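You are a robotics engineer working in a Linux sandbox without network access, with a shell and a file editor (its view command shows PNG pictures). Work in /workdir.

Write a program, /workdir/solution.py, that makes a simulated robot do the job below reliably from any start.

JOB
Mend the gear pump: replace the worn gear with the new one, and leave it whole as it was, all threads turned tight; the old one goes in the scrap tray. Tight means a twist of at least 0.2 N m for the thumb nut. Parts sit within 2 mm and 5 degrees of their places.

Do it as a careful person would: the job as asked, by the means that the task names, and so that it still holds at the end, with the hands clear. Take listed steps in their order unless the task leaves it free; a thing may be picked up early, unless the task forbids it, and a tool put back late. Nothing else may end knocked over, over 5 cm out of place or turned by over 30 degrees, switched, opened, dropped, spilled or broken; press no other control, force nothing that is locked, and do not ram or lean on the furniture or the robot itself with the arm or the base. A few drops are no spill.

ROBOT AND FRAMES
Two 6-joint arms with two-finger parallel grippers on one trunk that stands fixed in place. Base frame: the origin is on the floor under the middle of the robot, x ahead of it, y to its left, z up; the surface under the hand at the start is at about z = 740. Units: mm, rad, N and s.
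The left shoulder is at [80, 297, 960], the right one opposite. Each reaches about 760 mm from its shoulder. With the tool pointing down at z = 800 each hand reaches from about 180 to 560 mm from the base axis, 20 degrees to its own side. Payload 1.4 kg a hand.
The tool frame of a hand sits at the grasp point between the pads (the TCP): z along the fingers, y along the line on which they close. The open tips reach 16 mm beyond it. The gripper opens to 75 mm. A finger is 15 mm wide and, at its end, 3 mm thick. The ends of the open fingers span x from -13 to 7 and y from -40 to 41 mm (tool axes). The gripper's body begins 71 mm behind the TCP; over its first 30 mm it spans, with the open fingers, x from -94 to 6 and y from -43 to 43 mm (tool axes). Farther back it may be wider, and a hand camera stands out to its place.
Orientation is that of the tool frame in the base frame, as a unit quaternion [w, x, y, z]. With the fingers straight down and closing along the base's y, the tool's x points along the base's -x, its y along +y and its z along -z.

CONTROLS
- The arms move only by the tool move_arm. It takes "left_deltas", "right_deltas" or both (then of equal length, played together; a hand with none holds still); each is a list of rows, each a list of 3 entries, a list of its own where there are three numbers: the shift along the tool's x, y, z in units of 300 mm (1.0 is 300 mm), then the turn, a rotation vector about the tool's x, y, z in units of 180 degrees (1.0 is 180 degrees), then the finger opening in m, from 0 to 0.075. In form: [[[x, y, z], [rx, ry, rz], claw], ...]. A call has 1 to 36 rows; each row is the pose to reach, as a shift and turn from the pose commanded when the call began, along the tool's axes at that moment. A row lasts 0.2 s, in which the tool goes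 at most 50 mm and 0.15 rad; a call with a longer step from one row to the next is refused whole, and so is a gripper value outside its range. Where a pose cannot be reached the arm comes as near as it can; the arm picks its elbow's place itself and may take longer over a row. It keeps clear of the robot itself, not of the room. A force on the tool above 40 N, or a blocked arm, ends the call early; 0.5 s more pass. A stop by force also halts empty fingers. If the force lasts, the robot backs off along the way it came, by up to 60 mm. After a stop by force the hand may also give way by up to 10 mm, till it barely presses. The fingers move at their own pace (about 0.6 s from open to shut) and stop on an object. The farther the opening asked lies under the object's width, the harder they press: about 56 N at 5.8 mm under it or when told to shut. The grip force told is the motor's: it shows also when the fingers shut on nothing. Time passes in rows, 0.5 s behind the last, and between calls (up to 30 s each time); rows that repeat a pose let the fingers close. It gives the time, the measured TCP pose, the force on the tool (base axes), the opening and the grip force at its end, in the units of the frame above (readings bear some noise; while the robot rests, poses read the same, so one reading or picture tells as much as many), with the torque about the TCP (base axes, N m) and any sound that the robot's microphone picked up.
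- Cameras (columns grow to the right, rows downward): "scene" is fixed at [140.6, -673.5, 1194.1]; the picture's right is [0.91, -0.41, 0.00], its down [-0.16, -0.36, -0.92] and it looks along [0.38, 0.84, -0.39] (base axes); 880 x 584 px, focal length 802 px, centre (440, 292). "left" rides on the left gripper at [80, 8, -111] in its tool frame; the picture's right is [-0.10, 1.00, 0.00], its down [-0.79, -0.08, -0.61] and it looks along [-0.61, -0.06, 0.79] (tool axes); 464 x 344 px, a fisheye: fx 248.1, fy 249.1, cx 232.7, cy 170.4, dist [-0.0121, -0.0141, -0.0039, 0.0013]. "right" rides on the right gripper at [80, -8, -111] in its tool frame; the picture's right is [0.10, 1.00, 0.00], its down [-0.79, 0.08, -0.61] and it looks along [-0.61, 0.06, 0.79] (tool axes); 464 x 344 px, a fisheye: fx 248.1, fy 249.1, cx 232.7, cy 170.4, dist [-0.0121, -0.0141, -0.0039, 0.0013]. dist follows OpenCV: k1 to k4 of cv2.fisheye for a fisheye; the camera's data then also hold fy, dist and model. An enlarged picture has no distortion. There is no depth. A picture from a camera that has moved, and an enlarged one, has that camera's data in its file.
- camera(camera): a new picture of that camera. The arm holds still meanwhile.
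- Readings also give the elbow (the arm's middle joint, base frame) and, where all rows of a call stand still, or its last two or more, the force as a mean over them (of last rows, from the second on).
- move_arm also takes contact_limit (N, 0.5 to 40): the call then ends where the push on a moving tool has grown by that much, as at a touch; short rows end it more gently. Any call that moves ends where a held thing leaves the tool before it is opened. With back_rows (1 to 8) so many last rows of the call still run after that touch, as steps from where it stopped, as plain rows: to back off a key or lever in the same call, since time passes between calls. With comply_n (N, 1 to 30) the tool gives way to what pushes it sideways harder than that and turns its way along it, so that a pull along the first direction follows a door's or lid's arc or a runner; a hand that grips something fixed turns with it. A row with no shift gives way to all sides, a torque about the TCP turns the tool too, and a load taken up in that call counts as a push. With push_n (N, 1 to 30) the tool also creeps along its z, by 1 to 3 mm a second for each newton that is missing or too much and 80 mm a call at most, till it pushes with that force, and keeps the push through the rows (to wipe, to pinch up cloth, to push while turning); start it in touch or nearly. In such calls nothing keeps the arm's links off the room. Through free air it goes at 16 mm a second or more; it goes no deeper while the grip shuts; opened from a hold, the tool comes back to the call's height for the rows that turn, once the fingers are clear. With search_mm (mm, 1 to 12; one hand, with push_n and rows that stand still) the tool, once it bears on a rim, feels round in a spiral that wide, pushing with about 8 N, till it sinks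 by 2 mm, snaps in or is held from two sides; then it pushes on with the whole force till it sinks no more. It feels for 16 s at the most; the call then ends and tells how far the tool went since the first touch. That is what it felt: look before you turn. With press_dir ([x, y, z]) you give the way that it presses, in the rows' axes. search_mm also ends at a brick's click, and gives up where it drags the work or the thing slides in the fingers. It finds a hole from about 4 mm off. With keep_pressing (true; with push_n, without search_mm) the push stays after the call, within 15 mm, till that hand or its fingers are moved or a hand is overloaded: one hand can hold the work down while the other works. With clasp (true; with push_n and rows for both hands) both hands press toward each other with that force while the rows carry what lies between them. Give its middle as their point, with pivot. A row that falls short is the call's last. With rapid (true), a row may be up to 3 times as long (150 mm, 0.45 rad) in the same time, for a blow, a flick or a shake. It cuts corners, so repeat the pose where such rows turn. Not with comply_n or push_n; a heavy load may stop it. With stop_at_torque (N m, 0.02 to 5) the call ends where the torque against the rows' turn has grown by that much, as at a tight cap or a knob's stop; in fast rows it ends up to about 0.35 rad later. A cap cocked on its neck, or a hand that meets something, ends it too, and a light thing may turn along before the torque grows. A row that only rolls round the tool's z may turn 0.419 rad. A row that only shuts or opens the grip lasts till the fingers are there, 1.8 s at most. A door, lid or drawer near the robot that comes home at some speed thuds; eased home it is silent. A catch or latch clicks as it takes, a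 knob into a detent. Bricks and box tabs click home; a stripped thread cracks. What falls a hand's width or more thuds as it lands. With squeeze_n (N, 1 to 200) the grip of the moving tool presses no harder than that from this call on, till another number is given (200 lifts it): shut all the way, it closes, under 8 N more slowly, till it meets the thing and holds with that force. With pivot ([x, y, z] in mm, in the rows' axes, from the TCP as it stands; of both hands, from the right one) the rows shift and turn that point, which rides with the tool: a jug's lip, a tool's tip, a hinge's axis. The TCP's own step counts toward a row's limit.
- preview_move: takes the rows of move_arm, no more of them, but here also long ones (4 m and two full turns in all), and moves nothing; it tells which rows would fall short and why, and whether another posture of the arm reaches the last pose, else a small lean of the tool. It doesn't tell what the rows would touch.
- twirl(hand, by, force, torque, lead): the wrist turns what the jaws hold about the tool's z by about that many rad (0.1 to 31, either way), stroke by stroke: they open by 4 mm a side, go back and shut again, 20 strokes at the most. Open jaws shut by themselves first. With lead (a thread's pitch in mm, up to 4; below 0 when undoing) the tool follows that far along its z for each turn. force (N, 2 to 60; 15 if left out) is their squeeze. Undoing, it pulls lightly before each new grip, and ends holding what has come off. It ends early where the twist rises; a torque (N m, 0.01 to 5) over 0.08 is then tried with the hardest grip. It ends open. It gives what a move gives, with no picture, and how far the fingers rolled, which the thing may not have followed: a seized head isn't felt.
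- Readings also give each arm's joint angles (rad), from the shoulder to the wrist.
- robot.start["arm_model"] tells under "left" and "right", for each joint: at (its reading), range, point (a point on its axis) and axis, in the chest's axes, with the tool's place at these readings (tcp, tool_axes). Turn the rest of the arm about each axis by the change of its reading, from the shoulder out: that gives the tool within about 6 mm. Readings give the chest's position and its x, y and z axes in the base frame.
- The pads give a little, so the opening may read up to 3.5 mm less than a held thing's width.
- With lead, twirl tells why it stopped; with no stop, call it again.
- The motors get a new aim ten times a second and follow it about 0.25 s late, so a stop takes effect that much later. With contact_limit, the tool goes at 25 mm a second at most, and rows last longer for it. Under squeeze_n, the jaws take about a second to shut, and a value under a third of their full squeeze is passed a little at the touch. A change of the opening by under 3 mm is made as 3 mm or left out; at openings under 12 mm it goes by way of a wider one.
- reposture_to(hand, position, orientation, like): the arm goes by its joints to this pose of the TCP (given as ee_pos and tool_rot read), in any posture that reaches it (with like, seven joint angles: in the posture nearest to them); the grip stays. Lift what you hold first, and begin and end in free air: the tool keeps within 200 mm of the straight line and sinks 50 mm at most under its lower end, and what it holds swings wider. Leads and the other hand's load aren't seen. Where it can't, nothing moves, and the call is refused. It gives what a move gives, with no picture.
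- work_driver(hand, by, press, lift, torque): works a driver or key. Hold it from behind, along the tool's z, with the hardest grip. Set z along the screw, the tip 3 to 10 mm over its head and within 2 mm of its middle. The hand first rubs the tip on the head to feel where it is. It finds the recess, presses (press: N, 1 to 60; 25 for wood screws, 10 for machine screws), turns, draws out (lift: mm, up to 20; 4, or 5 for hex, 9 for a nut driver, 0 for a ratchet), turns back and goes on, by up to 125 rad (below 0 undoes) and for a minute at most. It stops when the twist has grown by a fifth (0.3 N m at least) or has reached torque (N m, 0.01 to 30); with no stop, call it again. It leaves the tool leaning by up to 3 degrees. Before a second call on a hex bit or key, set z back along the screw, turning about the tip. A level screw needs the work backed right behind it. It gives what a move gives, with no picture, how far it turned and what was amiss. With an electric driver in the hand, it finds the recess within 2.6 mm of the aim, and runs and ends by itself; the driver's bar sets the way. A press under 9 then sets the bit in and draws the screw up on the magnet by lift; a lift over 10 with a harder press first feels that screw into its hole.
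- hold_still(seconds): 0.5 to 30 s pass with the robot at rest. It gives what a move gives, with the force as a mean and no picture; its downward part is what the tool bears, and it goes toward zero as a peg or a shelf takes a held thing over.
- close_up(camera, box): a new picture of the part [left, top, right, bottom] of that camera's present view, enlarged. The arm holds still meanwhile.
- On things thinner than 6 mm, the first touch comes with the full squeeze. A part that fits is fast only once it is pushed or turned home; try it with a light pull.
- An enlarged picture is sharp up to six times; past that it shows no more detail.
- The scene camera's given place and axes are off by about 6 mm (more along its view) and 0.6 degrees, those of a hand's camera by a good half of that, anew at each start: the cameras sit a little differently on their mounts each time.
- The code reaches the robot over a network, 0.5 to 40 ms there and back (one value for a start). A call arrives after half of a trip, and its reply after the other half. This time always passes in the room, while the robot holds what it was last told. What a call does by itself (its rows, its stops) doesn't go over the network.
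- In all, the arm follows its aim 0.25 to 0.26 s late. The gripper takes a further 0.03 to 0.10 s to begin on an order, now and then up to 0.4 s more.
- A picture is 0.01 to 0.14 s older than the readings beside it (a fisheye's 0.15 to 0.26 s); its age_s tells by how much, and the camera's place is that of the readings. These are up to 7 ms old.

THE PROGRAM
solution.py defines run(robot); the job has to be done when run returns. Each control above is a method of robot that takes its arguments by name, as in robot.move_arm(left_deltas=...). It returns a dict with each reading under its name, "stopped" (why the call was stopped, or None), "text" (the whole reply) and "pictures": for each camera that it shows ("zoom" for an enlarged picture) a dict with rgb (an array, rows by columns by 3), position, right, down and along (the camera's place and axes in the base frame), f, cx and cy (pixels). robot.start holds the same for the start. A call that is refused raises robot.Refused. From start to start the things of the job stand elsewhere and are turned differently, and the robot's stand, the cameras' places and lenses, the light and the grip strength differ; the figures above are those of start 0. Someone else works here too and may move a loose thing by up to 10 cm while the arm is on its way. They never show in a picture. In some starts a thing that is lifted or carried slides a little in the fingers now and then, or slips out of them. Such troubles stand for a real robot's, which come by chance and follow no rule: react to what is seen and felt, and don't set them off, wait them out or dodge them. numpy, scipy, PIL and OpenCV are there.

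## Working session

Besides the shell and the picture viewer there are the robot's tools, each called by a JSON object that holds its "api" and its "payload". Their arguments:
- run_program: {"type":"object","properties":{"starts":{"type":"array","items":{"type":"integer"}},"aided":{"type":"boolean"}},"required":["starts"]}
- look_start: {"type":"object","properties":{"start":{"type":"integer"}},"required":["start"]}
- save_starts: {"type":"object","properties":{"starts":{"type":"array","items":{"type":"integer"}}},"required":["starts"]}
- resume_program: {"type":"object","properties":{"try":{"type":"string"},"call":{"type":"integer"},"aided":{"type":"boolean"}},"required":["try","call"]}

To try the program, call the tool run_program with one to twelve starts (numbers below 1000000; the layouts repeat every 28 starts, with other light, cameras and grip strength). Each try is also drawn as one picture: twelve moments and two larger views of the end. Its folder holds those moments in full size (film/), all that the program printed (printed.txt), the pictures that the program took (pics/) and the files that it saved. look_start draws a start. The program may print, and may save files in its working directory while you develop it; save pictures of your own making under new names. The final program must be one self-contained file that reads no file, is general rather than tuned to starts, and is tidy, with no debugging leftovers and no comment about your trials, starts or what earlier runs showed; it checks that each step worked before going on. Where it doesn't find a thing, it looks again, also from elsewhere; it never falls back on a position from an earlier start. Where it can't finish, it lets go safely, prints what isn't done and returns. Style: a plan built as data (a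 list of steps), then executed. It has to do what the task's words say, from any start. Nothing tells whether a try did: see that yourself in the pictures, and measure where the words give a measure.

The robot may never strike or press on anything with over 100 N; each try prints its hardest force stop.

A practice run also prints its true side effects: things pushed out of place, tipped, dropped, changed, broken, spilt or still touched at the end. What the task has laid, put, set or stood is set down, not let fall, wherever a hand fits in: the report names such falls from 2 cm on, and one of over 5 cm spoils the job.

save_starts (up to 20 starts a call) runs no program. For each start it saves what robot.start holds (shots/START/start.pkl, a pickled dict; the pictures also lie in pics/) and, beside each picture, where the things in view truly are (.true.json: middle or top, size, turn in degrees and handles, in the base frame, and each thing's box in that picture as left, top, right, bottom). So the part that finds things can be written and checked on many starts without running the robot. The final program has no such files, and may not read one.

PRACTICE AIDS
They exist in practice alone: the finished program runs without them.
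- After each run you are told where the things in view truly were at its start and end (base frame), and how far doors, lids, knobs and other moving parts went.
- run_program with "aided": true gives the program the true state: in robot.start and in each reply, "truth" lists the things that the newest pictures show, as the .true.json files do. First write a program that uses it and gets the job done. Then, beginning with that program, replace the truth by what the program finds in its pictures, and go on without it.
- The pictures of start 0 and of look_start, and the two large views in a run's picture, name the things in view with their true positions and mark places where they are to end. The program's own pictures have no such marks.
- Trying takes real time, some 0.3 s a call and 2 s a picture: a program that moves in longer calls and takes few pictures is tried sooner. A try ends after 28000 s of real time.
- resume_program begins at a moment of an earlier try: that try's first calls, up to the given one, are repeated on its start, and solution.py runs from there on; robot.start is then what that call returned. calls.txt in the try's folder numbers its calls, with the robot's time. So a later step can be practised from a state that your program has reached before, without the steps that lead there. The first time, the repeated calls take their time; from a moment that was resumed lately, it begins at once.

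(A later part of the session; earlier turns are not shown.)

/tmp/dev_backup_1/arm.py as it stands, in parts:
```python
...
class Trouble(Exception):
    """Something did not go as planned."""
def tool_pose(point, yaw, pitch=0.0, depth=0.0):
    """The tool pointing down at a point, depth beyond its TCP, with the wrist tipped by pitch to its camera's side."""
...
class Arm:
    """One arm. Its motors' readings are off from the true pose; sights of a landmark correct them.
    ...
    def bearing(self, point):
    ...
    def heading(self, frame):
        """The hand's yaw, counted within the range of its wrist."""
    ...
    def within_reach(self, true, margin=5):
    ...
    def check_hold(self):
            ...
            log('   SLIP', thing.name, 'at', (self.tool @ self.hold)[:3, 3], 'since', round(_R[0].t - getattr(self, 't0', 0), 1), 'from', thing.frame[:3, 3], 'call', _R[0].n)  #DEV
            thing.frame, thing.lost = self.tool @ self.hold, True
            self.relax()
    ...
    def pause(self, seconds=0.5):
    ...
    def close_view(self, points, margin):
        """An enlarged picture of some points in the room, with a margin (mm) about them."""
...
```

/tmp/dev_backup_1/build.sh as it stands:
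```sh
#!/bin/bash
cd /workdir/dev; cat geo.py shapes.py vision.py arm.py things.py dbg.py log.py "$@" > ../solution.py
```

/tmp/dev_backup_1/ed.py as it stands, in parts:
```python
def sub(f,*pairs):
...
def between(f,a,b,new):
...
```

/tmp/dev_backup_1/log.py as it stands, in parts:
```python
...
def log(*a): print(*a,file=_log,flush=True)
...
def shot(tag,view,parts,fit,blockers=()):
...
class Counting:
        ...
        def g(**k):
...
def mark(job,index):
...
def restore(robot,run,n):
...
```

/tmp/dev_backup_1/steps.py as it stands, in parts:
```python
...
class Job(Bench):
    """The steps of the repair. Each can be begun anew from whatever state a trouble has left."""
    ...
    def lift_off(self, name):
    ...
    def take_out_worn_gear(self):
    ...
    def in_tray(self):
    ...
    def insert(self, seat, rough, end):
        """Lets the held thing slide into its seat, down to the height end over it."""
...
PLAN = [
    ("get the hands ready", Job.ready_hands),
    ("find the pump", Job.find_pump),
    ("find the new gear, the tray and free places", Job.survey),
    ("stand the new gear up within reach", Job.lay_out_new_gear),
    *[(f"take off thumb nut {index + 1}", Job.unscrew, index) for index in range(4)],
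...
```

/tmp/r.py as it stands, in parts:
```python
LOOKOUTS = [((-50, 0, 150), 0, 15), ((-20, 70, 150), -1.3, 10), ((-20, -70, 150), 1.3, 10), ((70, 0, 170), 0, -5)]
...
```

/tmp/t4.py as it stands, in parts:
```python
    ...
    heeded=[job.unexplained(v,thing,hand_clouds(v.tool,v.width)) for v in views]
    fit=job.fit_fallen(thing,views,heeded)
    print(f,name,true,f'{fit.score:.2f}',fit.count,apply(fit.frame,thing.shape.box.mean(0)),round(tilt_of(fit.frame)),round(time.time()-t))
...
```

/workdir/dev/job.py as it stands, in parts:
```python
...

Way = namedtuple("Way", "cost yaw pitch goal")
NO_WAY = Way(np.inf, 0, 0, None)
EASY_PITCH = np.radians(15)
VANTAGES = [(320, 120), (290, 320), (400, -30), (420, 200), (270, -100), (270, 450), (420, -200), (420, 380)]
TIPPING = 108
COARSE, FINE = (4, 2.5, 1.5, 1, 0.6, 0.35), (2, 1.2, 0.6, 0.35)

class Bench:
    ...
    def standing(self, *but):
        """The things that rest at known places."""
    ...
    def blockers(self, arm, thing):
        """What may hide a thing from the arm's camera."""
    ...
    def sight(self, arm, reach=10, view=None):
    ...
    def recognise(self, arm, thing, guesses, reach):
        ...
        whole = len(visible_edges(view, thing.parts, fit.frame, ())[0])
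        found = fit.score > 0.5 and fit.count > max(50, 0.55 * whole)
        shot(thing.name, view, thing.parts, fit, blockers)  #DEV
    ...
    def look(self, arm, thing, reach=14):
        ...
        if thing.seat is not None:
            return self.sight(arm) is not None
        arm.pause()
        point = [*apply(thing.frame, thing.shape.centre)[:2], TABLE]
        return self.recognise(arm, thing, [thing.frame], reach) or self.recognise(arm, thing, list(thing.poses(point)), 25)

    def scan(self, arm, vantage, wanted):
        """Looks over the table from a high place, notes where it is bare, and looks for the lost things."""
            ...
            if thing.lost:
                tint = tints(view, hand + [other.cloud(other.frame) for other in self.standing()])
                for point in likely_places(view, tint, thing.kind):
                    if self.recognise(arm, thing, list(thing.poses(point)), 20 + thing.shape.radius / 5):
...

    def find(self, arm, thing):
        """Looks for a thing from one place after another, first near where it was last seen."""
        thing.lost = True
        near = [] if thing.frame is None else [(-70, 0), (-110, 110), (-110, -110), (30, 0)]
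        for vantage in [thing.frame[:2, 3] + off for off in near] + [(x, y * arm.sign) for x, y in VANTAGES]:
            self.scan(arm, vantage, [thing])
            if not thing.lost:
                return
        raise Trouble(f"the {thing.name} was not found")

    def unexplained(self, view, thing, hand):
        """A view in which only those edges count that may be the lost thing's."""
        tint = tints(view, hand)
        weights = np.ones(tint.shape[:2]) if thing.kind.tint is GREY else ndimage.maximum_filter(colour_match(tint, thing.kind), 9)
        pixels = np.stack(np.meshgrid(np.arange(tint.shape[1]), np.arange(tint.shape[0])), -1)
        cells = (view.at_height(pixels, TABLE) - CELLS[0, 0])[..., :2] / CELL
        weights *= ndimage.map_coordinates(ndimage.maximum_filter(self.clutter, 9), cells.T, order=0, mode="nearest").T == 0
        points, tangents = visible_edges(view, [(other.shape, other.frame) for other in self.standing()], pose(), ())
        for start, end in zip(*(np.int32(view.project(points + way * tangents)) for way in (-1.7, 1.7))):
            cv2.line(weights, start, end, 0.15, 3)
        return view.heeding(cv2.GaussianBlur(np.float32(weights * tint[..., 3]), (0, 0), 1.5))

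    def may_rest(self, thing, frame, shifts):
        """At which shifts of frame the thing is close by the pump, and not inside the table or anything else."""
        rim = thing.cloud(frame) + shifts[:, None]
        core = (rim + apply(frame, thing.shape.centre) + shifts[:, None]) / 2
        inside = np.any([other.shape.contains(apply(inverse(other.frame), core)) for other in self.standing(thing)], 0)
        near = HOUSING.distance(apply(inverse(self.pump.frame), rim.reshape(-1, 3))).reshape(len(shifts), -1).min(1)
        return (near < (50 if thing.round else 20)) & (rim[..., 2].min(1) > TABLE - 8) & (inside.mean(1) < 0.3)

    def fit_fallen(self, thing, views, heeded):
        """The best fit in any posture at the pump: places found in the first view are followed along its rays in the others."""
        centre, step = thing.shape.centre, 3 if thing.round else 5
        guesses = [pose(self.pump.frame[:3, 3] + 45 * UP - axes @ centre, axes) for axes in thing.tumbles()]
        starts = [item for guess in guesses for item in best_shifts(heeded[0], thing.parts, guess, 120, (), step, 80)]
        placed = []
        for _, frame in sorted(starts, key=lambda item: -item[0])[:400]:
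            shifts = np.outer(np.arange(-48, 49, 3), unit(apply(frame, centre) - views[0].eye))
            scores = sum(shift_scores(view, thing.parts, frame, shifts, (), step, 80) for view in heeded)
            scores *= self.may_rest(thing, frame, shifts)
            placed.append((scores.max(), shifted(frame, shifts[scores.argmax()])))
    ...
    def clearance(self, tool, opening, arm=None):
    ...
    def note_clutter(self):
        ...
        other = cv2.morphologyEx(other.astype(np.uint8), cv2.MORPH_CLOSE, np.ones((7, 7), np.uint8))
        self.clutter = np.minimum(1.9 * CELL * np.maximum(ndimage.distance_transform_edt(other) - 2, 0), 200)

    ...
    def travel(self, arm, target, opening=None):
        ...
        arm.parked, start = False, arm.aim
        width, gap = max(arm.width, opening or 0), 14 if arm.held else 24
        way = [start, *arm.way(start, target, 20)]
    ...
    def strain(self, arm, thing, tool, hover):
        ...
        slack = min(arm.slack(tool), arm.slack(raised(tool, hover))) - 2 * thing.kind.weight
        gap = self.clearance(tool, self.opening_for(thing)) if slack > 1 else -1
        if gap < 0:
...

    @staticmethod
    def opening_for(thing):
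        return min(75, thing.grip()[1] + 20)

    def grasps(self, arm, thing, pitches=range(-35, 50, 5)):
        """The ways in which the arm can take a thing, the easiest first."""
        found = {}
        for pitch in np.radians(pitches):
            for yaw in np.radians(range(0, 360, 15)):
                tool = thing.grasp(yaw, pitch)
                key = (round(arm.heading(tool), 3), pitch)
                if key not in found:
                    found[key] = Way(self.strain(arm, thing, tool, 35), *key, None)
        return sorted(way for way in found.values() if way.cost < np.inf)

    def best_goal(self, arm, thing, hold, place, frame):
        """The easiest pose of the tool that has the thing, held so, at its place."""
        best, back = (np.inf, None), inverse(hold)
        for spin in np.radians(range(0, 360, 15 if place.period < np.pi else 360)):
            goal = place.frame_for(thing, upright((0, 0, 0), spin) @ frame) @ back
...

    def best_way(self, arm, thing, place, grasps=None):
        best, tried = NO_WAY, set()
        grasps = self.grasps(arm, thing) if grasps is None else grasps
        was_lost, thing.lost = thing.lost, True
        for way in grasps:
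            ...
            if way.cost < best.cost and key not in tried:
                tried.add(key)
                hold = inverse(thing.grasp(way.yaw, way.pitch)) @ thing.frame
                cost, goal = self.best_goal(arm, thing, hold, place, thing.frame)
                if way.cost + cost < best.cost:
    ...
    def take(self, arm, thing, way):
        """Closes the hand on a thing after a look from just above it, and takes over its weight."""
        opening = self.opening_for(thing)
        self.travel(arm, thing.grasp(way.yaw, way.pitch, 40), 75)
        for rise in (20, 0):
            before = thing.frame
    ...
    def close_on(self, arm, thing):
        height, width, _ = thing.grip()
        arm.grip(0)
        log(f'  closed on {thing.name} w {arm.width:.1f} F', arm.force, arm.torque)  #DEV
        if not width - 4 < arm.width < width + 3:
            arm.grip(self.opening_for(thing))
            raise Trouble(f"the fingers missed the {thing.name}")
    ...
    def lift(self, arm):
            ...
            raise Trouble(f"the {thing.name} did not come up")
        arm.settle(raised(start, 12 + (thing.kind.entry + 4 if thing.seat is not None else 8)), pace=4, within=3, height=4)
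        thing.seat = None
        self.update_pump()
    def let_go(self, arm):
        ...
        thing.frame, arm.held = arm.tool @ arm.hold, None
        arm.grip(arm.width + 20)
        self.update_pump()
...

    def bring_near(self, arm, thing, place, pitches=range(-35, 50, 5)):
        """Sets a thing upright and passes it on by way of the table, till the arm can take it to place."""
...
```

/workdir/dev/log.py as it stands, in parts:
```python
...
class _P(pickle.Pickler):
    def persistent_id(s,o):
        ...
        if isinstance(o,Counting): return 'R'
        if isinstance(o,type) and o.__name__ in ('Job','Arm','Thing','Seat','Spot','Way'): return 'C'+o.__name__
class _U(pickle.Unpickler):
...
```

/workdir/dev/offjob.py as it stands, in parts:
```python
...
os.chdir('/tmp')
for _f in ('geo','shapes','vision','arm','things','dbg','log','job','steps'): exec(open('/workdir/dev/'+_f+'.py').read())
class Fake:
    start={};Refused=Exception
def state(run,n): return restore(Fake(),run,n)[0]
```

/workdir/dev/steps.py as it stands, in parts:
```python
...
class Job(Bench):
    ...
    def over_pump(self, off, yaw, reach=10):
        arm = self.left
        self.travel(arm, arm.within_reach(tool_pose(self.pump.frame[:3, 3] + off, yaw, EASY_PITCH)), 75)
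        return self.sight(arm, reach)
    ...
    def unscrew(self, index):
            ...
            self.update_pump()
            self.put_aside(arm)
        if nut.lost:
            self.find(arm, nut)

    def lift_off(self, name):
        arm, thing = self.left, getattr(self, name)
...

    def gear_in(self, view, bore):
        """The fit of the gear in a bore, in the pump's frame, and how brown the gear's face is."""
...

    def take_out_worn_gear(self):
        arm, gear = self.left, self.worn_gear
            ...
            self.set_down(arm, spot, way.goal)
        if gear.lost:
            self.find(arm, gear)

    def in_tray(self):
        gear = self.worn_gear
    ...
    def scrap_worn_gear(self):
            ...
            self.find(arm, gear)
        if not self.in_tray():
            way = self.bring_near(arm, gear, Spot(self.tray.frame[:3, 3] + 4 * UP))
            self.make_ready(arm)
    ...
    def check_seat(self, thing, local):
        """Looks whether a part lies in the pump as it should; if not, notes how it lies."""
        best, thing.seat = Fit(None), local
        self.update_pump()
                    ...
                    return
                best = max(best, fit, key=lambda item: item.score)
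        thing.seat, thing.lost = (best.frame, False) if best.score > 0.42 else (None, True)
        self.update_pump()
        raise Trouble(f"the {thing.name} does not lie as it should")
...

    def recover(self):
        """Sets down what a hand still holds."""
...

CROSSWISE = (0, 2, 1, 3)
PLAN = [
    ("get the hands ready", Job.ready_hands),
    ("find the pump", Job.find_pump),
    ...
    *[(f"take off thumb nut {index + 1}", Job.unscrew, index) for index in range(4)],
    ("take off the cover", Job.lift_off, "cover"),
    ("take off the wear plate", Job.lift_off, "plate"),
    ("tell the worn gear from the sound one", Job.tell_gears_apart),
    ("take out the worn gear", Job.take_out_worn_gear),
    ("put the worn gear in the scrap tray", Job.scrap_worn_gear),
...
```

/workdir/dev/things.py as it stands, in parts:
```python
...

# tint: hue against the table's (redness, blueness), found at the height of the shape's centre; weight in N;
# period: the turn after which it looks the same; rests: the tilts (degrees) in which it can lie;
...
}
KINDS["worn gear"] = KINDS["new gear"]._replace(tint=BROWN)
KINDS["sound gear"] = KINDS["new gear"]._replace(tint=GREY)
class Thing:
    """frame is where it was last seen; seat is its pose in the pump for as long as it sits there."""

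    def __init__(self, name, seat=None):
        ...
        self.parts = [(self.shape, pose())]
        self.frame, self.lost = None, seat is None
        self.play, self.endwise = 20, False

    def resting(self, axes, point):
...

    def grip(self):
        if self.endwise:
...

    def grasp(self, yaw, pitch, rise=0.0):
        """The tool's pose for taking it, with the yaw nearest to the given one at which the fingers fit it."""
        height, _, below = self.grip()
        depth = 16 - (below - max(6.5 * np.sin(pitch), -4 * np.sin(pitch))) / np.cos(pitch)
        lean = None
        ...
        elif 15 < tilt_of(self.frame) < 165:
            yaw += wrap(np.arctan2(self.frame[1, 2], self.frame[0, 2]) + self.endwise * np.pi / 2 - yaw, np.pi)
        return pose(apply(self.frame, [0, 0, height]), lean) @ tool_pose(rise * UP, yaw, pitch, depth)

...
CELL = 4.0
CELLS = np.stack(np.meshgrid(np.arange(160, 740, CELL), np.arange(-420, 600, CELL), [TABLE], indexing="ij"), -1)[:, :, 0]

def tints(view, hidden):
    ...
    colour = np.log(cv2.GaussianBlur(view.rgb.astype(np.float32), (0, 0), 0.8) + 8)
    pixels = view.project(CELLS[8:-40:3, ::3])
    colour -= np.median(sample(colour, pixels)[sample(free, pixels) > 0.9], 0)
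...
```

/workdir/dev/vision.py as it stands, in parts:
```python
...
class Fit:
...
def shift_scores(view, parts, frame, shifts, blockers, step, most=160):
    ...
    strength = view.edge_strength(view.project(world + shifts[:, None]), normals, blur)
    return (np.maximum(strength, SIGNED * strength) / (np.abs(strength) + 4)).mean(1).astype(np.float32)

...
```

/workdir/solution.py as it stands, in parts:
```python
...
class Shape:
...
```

```bash
cd /workdir/dev; cat > /tmp/e.py <<'EOF'
exec(open('/workdir/dev/ed.py').read())
sub('vision.py',"(np.maximum(strength, SIGNED * strength) / (np.abs(strength) + 4))","(strength / (np.abs(strength) + 4))")
between('things.py','# tint: hue against','KINDS["worn gear"]','''# A grip suits a range of tilts (degrees). The fingers open by play more than its width, close at a height on the
# thing's axis, across that axis unless endwise, and their tips reach below that point.
Grip = namedtuple("Grip", "tilts height width below endwise play", defaults=[False, 20])

# tint: hue against the table's (redness, blueness); period: the turn after which it looks the same;
# rests: the tilts in which it can lie; weight in N; grips: the best first; entry: how far it slides into its seat.
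Kind = namedtuple("Kind", "shape tint period rests weight grips entry", defaults=[(0,), 0, [None], 0])
BLUE, RED, BRASS, BROWN, BEIGE, GREY = (-0.08, 0.12), (0.3, -0.02), (0.07, -0.22), (0.15, -0.15), (0.05, -0.11), None
NUT_GRIPS = [Grip((0, 135), 19.5, 25, 8), Grip((135, 180), 7, 15, 5), Grip((15, 150), 19.5, 25, 3), Grip((55, 125), 12, 24, 7, True)]
GEAR_GRIPS = [Grip((0, 60), 46, 12, 11), Grip((60, 180), 21, 41, 10), Grip((15, 130), 44, 12, 4), Grip((40, 180), 21, 41, 3),
              Grip((120, 180), 5, 12, 3)]
KINDS = {
    "pump": Kind(HOUSING, BLUE, np.pi),
    "gear holder": Kind(HOLDER, BLUE, np.pi),
    "scrap tray": Kind(TRAY, RED, np.pi),
    "cover": Kind(COVER, GREY, np.pi, (0,), 5.0, [Grip((0, 90), 18.5, 26, 8.5)], 20),
    "wear plate": Kind(PLATE, BEIGE, np.pi, (0,), 1.0, [Grip((0, 90), 5.5, 56, 3.5)], 28),
    "thumb nut": Kind(NUT, BRASS, 0, (0, 71, 90, 180), 0.6, NUT_GRIPS, 12),
    "new gear": Kind(GEAR, BRASS, np.pi / 6, (0, 38, 90, 123), 2.3, GEAR_GRIPS, 20),
}
''')
sub('things.py',
'''    """frame is where it was last seen; seat is its pose in the pump for as long as it sits there."""
''','''    """frame is where it was last seen, and seat its pose in the pump for as long as it sits there.

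    It is astray from a fall till it rests on the bare table or in the hand again.
    """
''',
"""        self.frame, self.lost = None, seat is None
        self.play, self.endwise = 20, False
""","""        self.frame, self.grip = None, self.kind.grips[0]
        self.lost, self.astray = seat is None, False
""",
"""        height, _, below = self.grip()
        depth = 16 - (below - max(""","""        depth = 16 - (self.grip.below - max(""",
"self.endwise * np.pi / 2","self.grip.endwise * np.pi / 2",
"apply(self.frame, [0, 0, height]), lean)","apply(self.frame, [0, 0, self.grip.height]), lean)",
"np.arange(-420, 600, CELL)","np.arange(-620, 640, CELL)",
"CELLS[8:-40:3, ::3]","CELLS[8:-40:3, 50:-10:3]")
between('things.py','    def grip(self):','    def grasp(','''    def grips(self):
        """The grips that suit it as it lies: with wide open fingers first, then for tight places."""
        suited = [grip for grip in self.kind.grips if grip.tilts[0] <= tilt_of(self.frame) <= grip.tilts[1]]
        return [grip._replace(play=play) for grip in suited for play in (20, 9)]

    def opening(self):
        return min(75, self.grip.width + self.grip.play)

''')
sub('arm.py',"thing.frame, thing.lost = self.tool @ self.hold, True","thing.frame, thing.lost, thing.astray = self.tool @ self.hold, True, thing.seat is None")
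sub('job.py',
'''Way = namedtuple("Way", "cost yaw pitch goal")
NO_WAY = Way(np.inf, 0, 0, None)''','''Way = namedtuple("Way", "cost yaw pitch grip goal")
NO_WAY = Way(np.inf, 0, 0, None, None)''',
"TIPPING = 108\n","LOOKOUTS = [((-50, 0, 150), 0, 15), ((-20, 70, 150), -1.3, 10), ((-20, -70, 150), 1.3, 10), ((60, 0, 180), 0, -5)]\nTIPPING = 108\n",
"""        found = fit.score > 0.5 and""","""        found = fit.score > (0.5 if thing.round or thing.lost else 0.4) and""",
"""            return self.sight(arm) is not None
        arm.pause()
""","""            return self.sight(arm) is not None
        if thing.astray:
            pump_seen = self.sight(arm) is not None
            return self.recognise(arm, thing, [thing.frame], 6) or pump_seen
        arm.pause()
""",
"for other in self.standing()])\n                for point","for other in self.standing(self.tray)])\n                for point",
"""        height, width, _ = thing.grip()
""","""        height, width = thing.grip.height, thing.grip.width
""",
"arm.grip(self.opening_for(thing))","arm.grip(thing.opening())",
"self.clearance(tool, self.opening_for(thing))","self.clearance(tool, thing.opening())",
"(thing.kind.entry + 4 if thing.seat is not None else 8)), pace=4, within=3, height=4)\n        thing.seat = None",
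"(thing.kind.entry + 4 if thing.seat is not None or thing.astray else 8)), pace=4, within=3, height=4)\n        thing.seat, thing.astray = None, False",
"arm.grip(arm.width + 20)","arm.grip(arm.width + thing.grip.play)",
"""                tried.add(key)
""","""                tried.add(key)
                thing.grip = way.grip
""",
"""        opening = self.opening_for(thing)
        self.travel(arm, thing.grasp(way.yaw, way.pitch, 40), 75)
""","""        thing.grip = way.grip
        opening = thing.opening()
        roomy = self.clearance(thing.grasp(way.yaw, way.pitch, 20), 75) > 4
        self.travel(arm, thing.grasp(way.yaw, way.pitch, 40), 75 if roomy else opening)
""",
"width, gap = max(arm.width, opening or 0), 14","width, gap = opening or arm.width, 14",
)
between('job.py','    def find(self','    def unexplained','''    def find(self, arm, thing):
        """Looks for a thing from one place after another, first near where it was last seen, then with the other arm."""
        def scans(by, vantages):
            return [functools.partial(self.scan, by, vantage, [thing]) for vantage in vantages]

        other = self.left if arm is self.right else self.right
        looks, later = (scans(by, [(x, y * by.sign) for x, y in VANTAGES]) for by in (arm, other))
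        if thing.frame is not None:
            last, pump = apply(thing.frame, thing.shape.centre), self.pump.frame[:3, 3]
            near = scans(arm, [last[:2] + off for off in ((-70, 0), (-110, 110), (-110, -110), (30, 0))])
            at_pump, at_last = (functools.partial(self.find_fallen, thing, point) for point in (pump, last))
            if thing.kind.weight == 0:
                looks = near + looks
            elif thing.astray and np.linalg.norm((last - pump)[:2]) < 110:
                looks = [at_pump] + near + looks
            else:
                looks = near + [at_last] + looks + [at_pump]
        thing.lost, thing.astray = True, False
        for look in looks + later:
            look()
            if not thing.lost:
                self.clutter = np.minimum(self.clutter, SLOPE * np.maximum(self.room_beside([thing]) - 15, 0))
                return
        raise Trouble(f"the {thing.name} was not found")

    def find_fallen(self, thing, about):
        """Looks from several sides for a thing that may lie on or against something else."""
        about, views, heeded = np.array([*about[:2], TABLE]), [], []
        arm = self.left if about[1] > -60 else self.right
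        for off, yaw, pitch in LOOKOUTS:
            self.travel(arm, arm.within_reach(tool_pose(about + off, yaw, np.radians(pitch))), 75)
            if arm.landmark is not None:
                self.sight(arm)
            views.insert(0, arm.close_view(box_points(about - [55, 80, 0], about + [55, 80, 70], (2, 2, 2)), 20 + thing.shape.radius))
            heeded.insert(0, self.unexplained(views[0], thing, hand_clouds(arm.tool, arm.width)))
        fit = self.fit_fallen(thing, about, views, heeded)
        log(f'  fallen {thing.name} {fit.score:.2f} {fit.count} at', apply(fit.frame, thing.shape.centre), f'tilt {tilt_of(fit.frame):.0f}'); [shot(f'fallen{k}', v, thing.parts, fit, self.blockers(arm, thing)[2:]) for k, v in enumerate(views)]  #DEV
        if fit.score > (0.42 if thing.round else 0.27) or self.recognise(arm, thing, [fit.frame], 8):
            thing.frame, thing.lost, thing.astray = fit.frame, False, True

''')
between('job.py','    def may_rest(','        guesses = [pose(self.pump','''    def may_rest(self, thing, frame, shifts):
        """At which shifts of frame the thing is close by another thing, and not inside it or the table."""
        rim = thing.cloud(frame) + shifts[:, None]
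        core = (rim + apply(frame, thing.shape.centre) + shifts[:, None]) / 2
        inside, near = np.zeros(core.shape[:2], bool), np.zeros(len(shifts), bool)
        for other in self.standing(thing):
            if np.linalg.norm(other.frame[:3, 3] - frame[:3, 3]) < other.shape.radius + 120:
                back = inverse(other.frame)
                inside |= other.shape.contains(apply(back, core))
                gaps = other.shape.distance(apply(back, rim.reshape(-1, 3))).reshape(len(shifts), -1)
                near |= gaps.min(1) < (50 if thing.round else 20)
        return near & (rim[..., 2].min(1) > TABLE - 8) & (inside.mean(1) < 0.3)

    def fit_fallen(self, thing, about, views, heeded):
        """The best fit in any posture: places found in the first view are followed along its rays in the others."""
        centre, step = thing.shape.centre, 3 if thing.round else 5
''')
sub('job.py',"pose(self.pump.frame[:3, 3] + 45 * UP - axes @ centre, axes)","pose(about + 45 * UP - axes @ centre, axes)",
"np.minimum(1.9 * CELL * np.maximum(","np.minimum(SLOPE * CELL * np.maximum(",
"TIPPING = 108\n","TIPPING, SLOPE = 108, 1.9\n")
between('job.py','    @staticmethod\n    def opening_for','    def best_goal','''    def grasps(self, arm, thing, pitches=range(-35, 50, 5)):
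        """The ways in which the arm can take a thing by the best grip that there is room for, the easiest first."""
        for thing.grip in thing.grips():
            found = {}
            for pitch in np.radians(pitches):
                for yaw in np.radians(range(0, 360, 15)):
                    tool = thing.grasp(yaw, pitch)
                    key = (round(arm.heading(tool), 3), pitch)
                    if key not in found:
                        found[key] = Way(self.strain(arm, thing, tool, 35), *key, thing.grip, None)
            if any(way.cost < np.inf for way in found.values()):
                return sorted(way for way in found.values() if way.cost < np.inf)
        return []

''')
between('job.py','    def bring_near(','','''    def pass_on(self, thing, arm):
        """Moves a thing to a free place within the arm's reach, as near upright as one grasp allows; tells if it could."""
        tilt, options = tilt_of(thing.frame), []
        rests = [rest for rest in thing.kind.rests if rest < tilt + 10] + [TIPPING] * int(tilt > 150)
        for carrier in (self.left, self.right) if thing.seat is None else (self.left,):
            grasps = self.grasps(carrier, thing)
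            for point in self.free_spots(thing, {carrier, arm}) if grasps else []:
                for spot in (Spot(point, rest) for rest in rests):
                    way = self.best_way(carrier, thing, spot, grasps)
                    options.append((way.cost + spot.tilt / 8 + 3 * (carrier is not arm), carrier, spot, way))
        cost, carrier, spot, way = min(options, key=lambda option: option[0], default=(np.inf, 0, 0, 0))
        if cost == np.inf:
            return False
        log(f'  relay {thing.name} by {carrier.side} to', spot.point, spot.tilt, f'cost {way.cost:.2f}', np.degrees([way.yaw, way.pitch]), tuple(way.grip)[1:], 'goal pitch', -np.degrees(np.arcsin(way.goal[2, 0])).round())  #DEV
        self.make_ready(carrier)
        self.take(carrier, thing, way)
        self.set_down(carrier, spot, way.goal)
        self.travel(carrier, carrier.within_reach(tool_pose(spot.point + 110 * UP, carrier.bearing(spot.point), EASY_PITCH)), 75)
        if not self.look(carrier, thing):
            self.find(carrier, thing)
        return True

    def bring_near(self, arm, thing, place, pitches=range(-35, 50, 5)):
        """Sets a thing upright and passes it on by way of the table, till the arm can take it to place."""
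        for count in range(7):
            way = self.best_way(arm, thing, place, self.grasps(arm, thing, pitches)) if tilt_of(thing.frame) < 15 else NO_WAY
            log(f'  direct {thing.name} cost {way.cost:.2f}', np.degrees([way.yaw, way.pitch]))  #DEV
            if way.cost < 3 + 2 * count or not self.pass_on(thing, arm):
                break
        else:
            way = NO_WAY
        if way is NO_WAY:
            raise Trouble(f"neither arm can bring the {thing.name} to its place")
        return way
''')
sub('job.py',"    def best_way(self, arm, thing, place, grasps=None):","    def best_way(self, arm, thing, place, grasps):",
"        grasps = self.grasps(arm, thing) if grasps is None else grasps\n","")
sub('steps.py',
"""            self.put_aside(arm)
        if nut.lost:
            self.find(arm, nut)
""","""            self.put_aside(arm)
""",
"""        arm = self.left
        self.travel(arm, nut.grasp(yaw, pitch, 32), 75)""","""        arm, nut.grip = self.left, NUT_GRIPS[0]
        self.travel(arm, nut.grasp(yaw, pitch, 32), 75)""",
"""        if gear.lost:
            self.find(arm, gear)
        if not self.in_tray():
            way""","""        if not self.in_tray():
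            way""",
"""Job.lift_off, "cover")""","""Job.lift_off, "cover", "left")""",
"""Job.lift_off, "plate")""","""Job.lift_off, "plate", "left")""",
"Job.take_out_worn_gear)",'Job.lift_off, "worn_gear", "right")',
"""        thing.seat, thing.lost = (best.frame, False) if best.score > 0.42 else (None, True)
""","""        thing.seat, thing.lost, thing.astray = None, True, True
""",
"best, thing.seat = Fit(None), local","thing.seat = local",
"                best = max(best, fit, key=lambda item: item.score)\n","",
"""Looks whether a part lies in the pump as it should; if not, notes how it lies.""","""Looks whether a part lies in the pump as it should.""")
between('steps.py','    def lift_off(','    def gear_in','''    def lift_off(self, name, side):
        """Moves a part from the pump to where the arm on that side can fetch it."""
        thing = getattr(self, name)
        if thing.seat is not None and not self.pass_on(thing, getattr(self, side)):
            raise Trouble(f"the {thing.name} can't be moved aside")

''')
between('steps.py','    def take_out_worn_gear(','    def in_tray','')
between('steps.py','    def recover(','\n\nCROSSWISE','''    def empty_hands(self):
        for arm in (self.left, self.right):
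            if arm.held and arm.held.seat is not None:
                self.let_go(arm)
            elif arm.held:
                self.put_aside(arm)

    def recover(self):
        """Brings things back in order after a trouble: the hands empty, and each loose part known and on the table."""
        self.empty_hands()
        for thing in (self.new_gear, self.worn_gear, self.plate, self.cover, *self.nuts):
            if thing.frame is not None and (thing.lost or thing.astray):
                self.find(self.left if thing.frame[1, 3] > -60 else self.right, thing)
                scrapped = thing is self.worn_gear and self.in_tray()
                if thing.astray and not scrapped and not self.pass_on(thing, self.left):
                    raise Trouble(f"the {thing.name} lies where it can't be gripped")
                thing.astray = False
''')
EOF
python /tmp/e.py; grep -n "opening_for\|\.grip()" *.py
cat > main.py <<'EOF'

TRIES = 6


def carry_out(job, robot, label, action, *args):
    """Tries a step of the plan till it has worked; tells if it did."""
    for _ in range(TRIES):
        try:
            job.recover()
            action(job, *args)
            return True
        except (Trouble, robot.Refused, ValueError, cv2.error) as trouble:
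            log('TROUBLE', trouble); isinstance(trouble, Trouble) or log(__import__('traceback').format_exc())  #DEV
            print(f"While trying to {label}: {trouble}.")
    return False


def run(robot):
    robot = Counting(robot)  #DEV
    job = Job(robot)
    for index, step in enumerate(PLAN):
        mark(job, index); log('STEP', index, step[0], 'call', _R[0].n, 't', _R[0].t)  #DEV
        if not carry_out(job, robot, *step):
            for leave in (job.empty_hands, job.clear_hands):
                try:
                    leave()
                except (Trouble, robot.Refused) as trouble:
                    print(f"While leaving off: {trouble}.")
            print("Not done:", "; ".join(step[0] for step in PLAN[index:]))
            return
    print("The pump is mended, and the worn gear is in the scrap tray.")
EOF
cat > devrun.py <<'EOF'

_STEP=[0];_DROPS={}
def play(job, first, last):
    for index in range(first, last):
        mark(job, index); log('STEP', index, PLAN[index][0], 'call', _R[0].n, 't', _R[0].t); _STEP[0]=index
        if not carry_out(job, _R[0], *PLAN[index]):
            print('FAILED at', index); return
    mark(job, last)
_send=Arm.send
def _dropping(self, commands, opening=None, **options):
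    thing=self.held;when=_DROPS.get(_STEP[0])
    if thing is not None and when is not None and thing.seat is None:
        if not hasattr(thing,'t1') or thing.t1[0]!=_STEP[0]: thing.t1=(_STEP[0],0)
        rows=thing.t1[1];thing.t1=(_STEP[0],rows+len(commands))
        if rows+len(commands)>when:
            del _DROPS[_STEP[0]];k=max(1,when-rows)
            _send(self,commands[:k],opening,**options);self.held=None
            _send(self,commands[k-1:k],min(75,self.width+14));_send(self,commands[k-1:k],0);self.held=thing
            self.check_hold()
    return _send(self,commands,opening,**options)
Arm.send=_dropping
def upgrade(job):
    for t in job.things:
        t.astray=getattr(t,'astray',False)
        if not isinstance(getattr(t,'grip',None),tuple): t.grip=t.kind.grips[0]
    if job.clutter.shape!=CELLS.shape[:2]: job.clutter,job.bare_votes=(np.pad(a,((0,0),(50,10))) for a in (job.clutter,job.bare_votes))
    return job
EOF
sed -i "s/'Spot','Way')/'Spot','Way','Grip')/" log.py
cat > go.sh <<'EOF'
#!/bin/bash
# go.sh new LAST [DROPS] | go.sh RUN CALL LAST [DROPS] [FIRST]
cd /workdir/dev
if [ "$1" = new ]; then echo -e "def run(robot):\n    rng = np.random.default_rng(int(robot.start['pictures']['left']['rgb'].sum()))\n    _DROPS.update(${3:-[]}); job = Job(Counting(robot)); log('DROPS', _DROPS)\n    play(job, 0, $2)" > /tmp/r.py
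else echo -e "def run(robot):\n    job, index = restore(robot, '$1', $2); _DROPS.update(${4:-[]})\n    play(upgrade(job), ${5:-index}, $3)" > /tmp/r.py; fi
./build.sh job.py steps.py main.py devrun.py /tmp/r.py; python -m pyflakes ../solution.py 2>/dev/null | grep -v "imported but\|redefinition"
cd /tmp; python -c "import runpy; runpy.run_path('/workdir/solution.py')" && echo built
EOF
./go.sh 025_start6 332 13; sed -i "s/'job','steps')/'job','steps','main','devrun')/; s/return restore(Fake(),run,n)\[0\]/return upgrade(restore(Fake(),run,n)[0])/" offjob.py; sed -i 's/job.fit_fallen(thing,/job.fit_fallen(thing,pump[:3,3],/' /tmp/t4.py
cat > /tmp/t6.py <<'EOF'
s=open('/tmp/t4.py').read()
s=s.replace("    ims+=","""    thing.astray=True;t=time.time();g=job.grasps(job.left,thing);print('   grasps',len(g),[(round(w.cost,1),np.degrees([w.yaw,w.pitch]).round(),tuple(w.grip)[1:]) for w in g[:1]],round(time.time()-t,1))
    for other in ([job.nuts[3]] if k==6 else [job.cover] if k==4 else [job.worn_gear] if k==0 else [job.plate] if k==5 else []):
        was=other.lost;other.lost=True
        f2=job.fit_fallen(other,pump[:3,3],views,[job.unexplained(v,other,hand_clouds(v.tool,v.width)) for v in views]);print('   absent',other.name,round(f2.score,2),f2.count,f2.frame[:3,3]);other.lost=was
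    ims+=""")
exec(s)
EOF
cd /tmp; python t6.py 0 1 2 3 6 > a.txt 2>&1 & python t6.py 4 5 7 8 > b.txt 2>&1; wait; cat a.txt b.txt
```

```text
built
026_start8/drop_nut0.pkl thumb nut (460, 101, 751) 0.61 579 [464.29 105.62 751.51] 70 9
   grasps 11 [(np.float64(1.6), array([-95., -10.]), (19.5, 25, 8, False, 20))] 0.1
   absent worn gear 0.24 752 [349.82 173.93 797.9 ]
026_start8/drop_nut1.pkl thumb nut (408, 142, 810) 0.71 525 [410.22 146.1  810.24] 1 9
   grasps 243 [(np.float64(0.4), array([-15.,  10.]), (19.5, 25, 8, False, 20))] 0.4
026_start8/drop_nut2.pkl thumb nut (487, 208, 752) 0.56 593 [490.05 213.16 752.03] 179 9
   grasps 83 [(np.float64(0.5), array([-15.,  15.]), (7, 15, 5, False, 20))] 0.4
026_start8/drop_nut3.pkl thumb nut (379, 248, 757) 0.58 363 [381.55 253.29 756.37] 73 9
   grasps 2 [(np.float64(3.4), array([ 71., -30.]), (19.5, 25, 8, False, 20))] 0.1
028_start8/drop_plate0.pkl wear plate (304, 185, 747) 0.73 1140 [305.69 189.06 747.12] 5 17
   grasps 0 [] 0.1
   absent thumb nut 0.32 460 [432.53 330.69 773.79]
027_start8/drop_gear0.pkl new gear (393, 158, 788) 0.49 994 [395.02 162.09 787.92] 91 19
   grasps 4 [(np.float64(1.7), array([-23., -10.]), (21, 41, 10, False, 20))] 0.0
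   absent cover 0.19 1499 [390.08 186.48 798.89]
027_start8/drop_cover0.pkl cover (384, 265, 788) 0.47 1430 [384.59 270.59 788.37] 41 20
   grasps 15 [(np.float64(1.9), array([78., 45.]), (18.5, 26, 8.5, False, 20))] 0.1
   absent wear plate 0.21 809 [396.71 197.28 786.17]
029_start8/drop_plate1.pkl wear plate (295, 152, 763) 0.58 1083 [296.72 155.51 762.4 ] 20 17
   grasps 27 [(np.float64(0.9), array([49., -5.]), (5.5, 56, 3.5, False, 20))] 0.1
029_start8/drop_cover1.pkl cover (385, 225, 808) 0.32 1550 [387.18 228.97 809.15] 38 17
   grasps 18 [(np.float64(2.5), array([-101.,   10.]), (18.5, 26, 8.5, False, 20))] 0.1
```

```bash
cd /workdir/dev; ./go.sh new 13 "{s: int(rng.integers(1, 30 if s == 12 else 9)) for s, p in ((4,.45),(5,.45),(6,.45),(7,.45),(8,.6),(9,.6),(11,.6),(12,.3)) if rng.random() < p}"; tail -4 ../solution.py
```

```text
built
def run(robot):
    rng = np.random.default_rng(int(robot.start['pictures']['left']['rgb'].sum()))
    _DROPS.update({s: int(rng.integers(1, 30 if s == 12 else 9)) for s, p in ((4,.45),(5,.45),(6,.45),(7,.45),(8,.6),(9,.6),(11,.6),(12,.3)) if rng.random() < p}); job = Job(Counting(robot)); log('DROPS', _DROPS)
    play(job, 0, 13)
```

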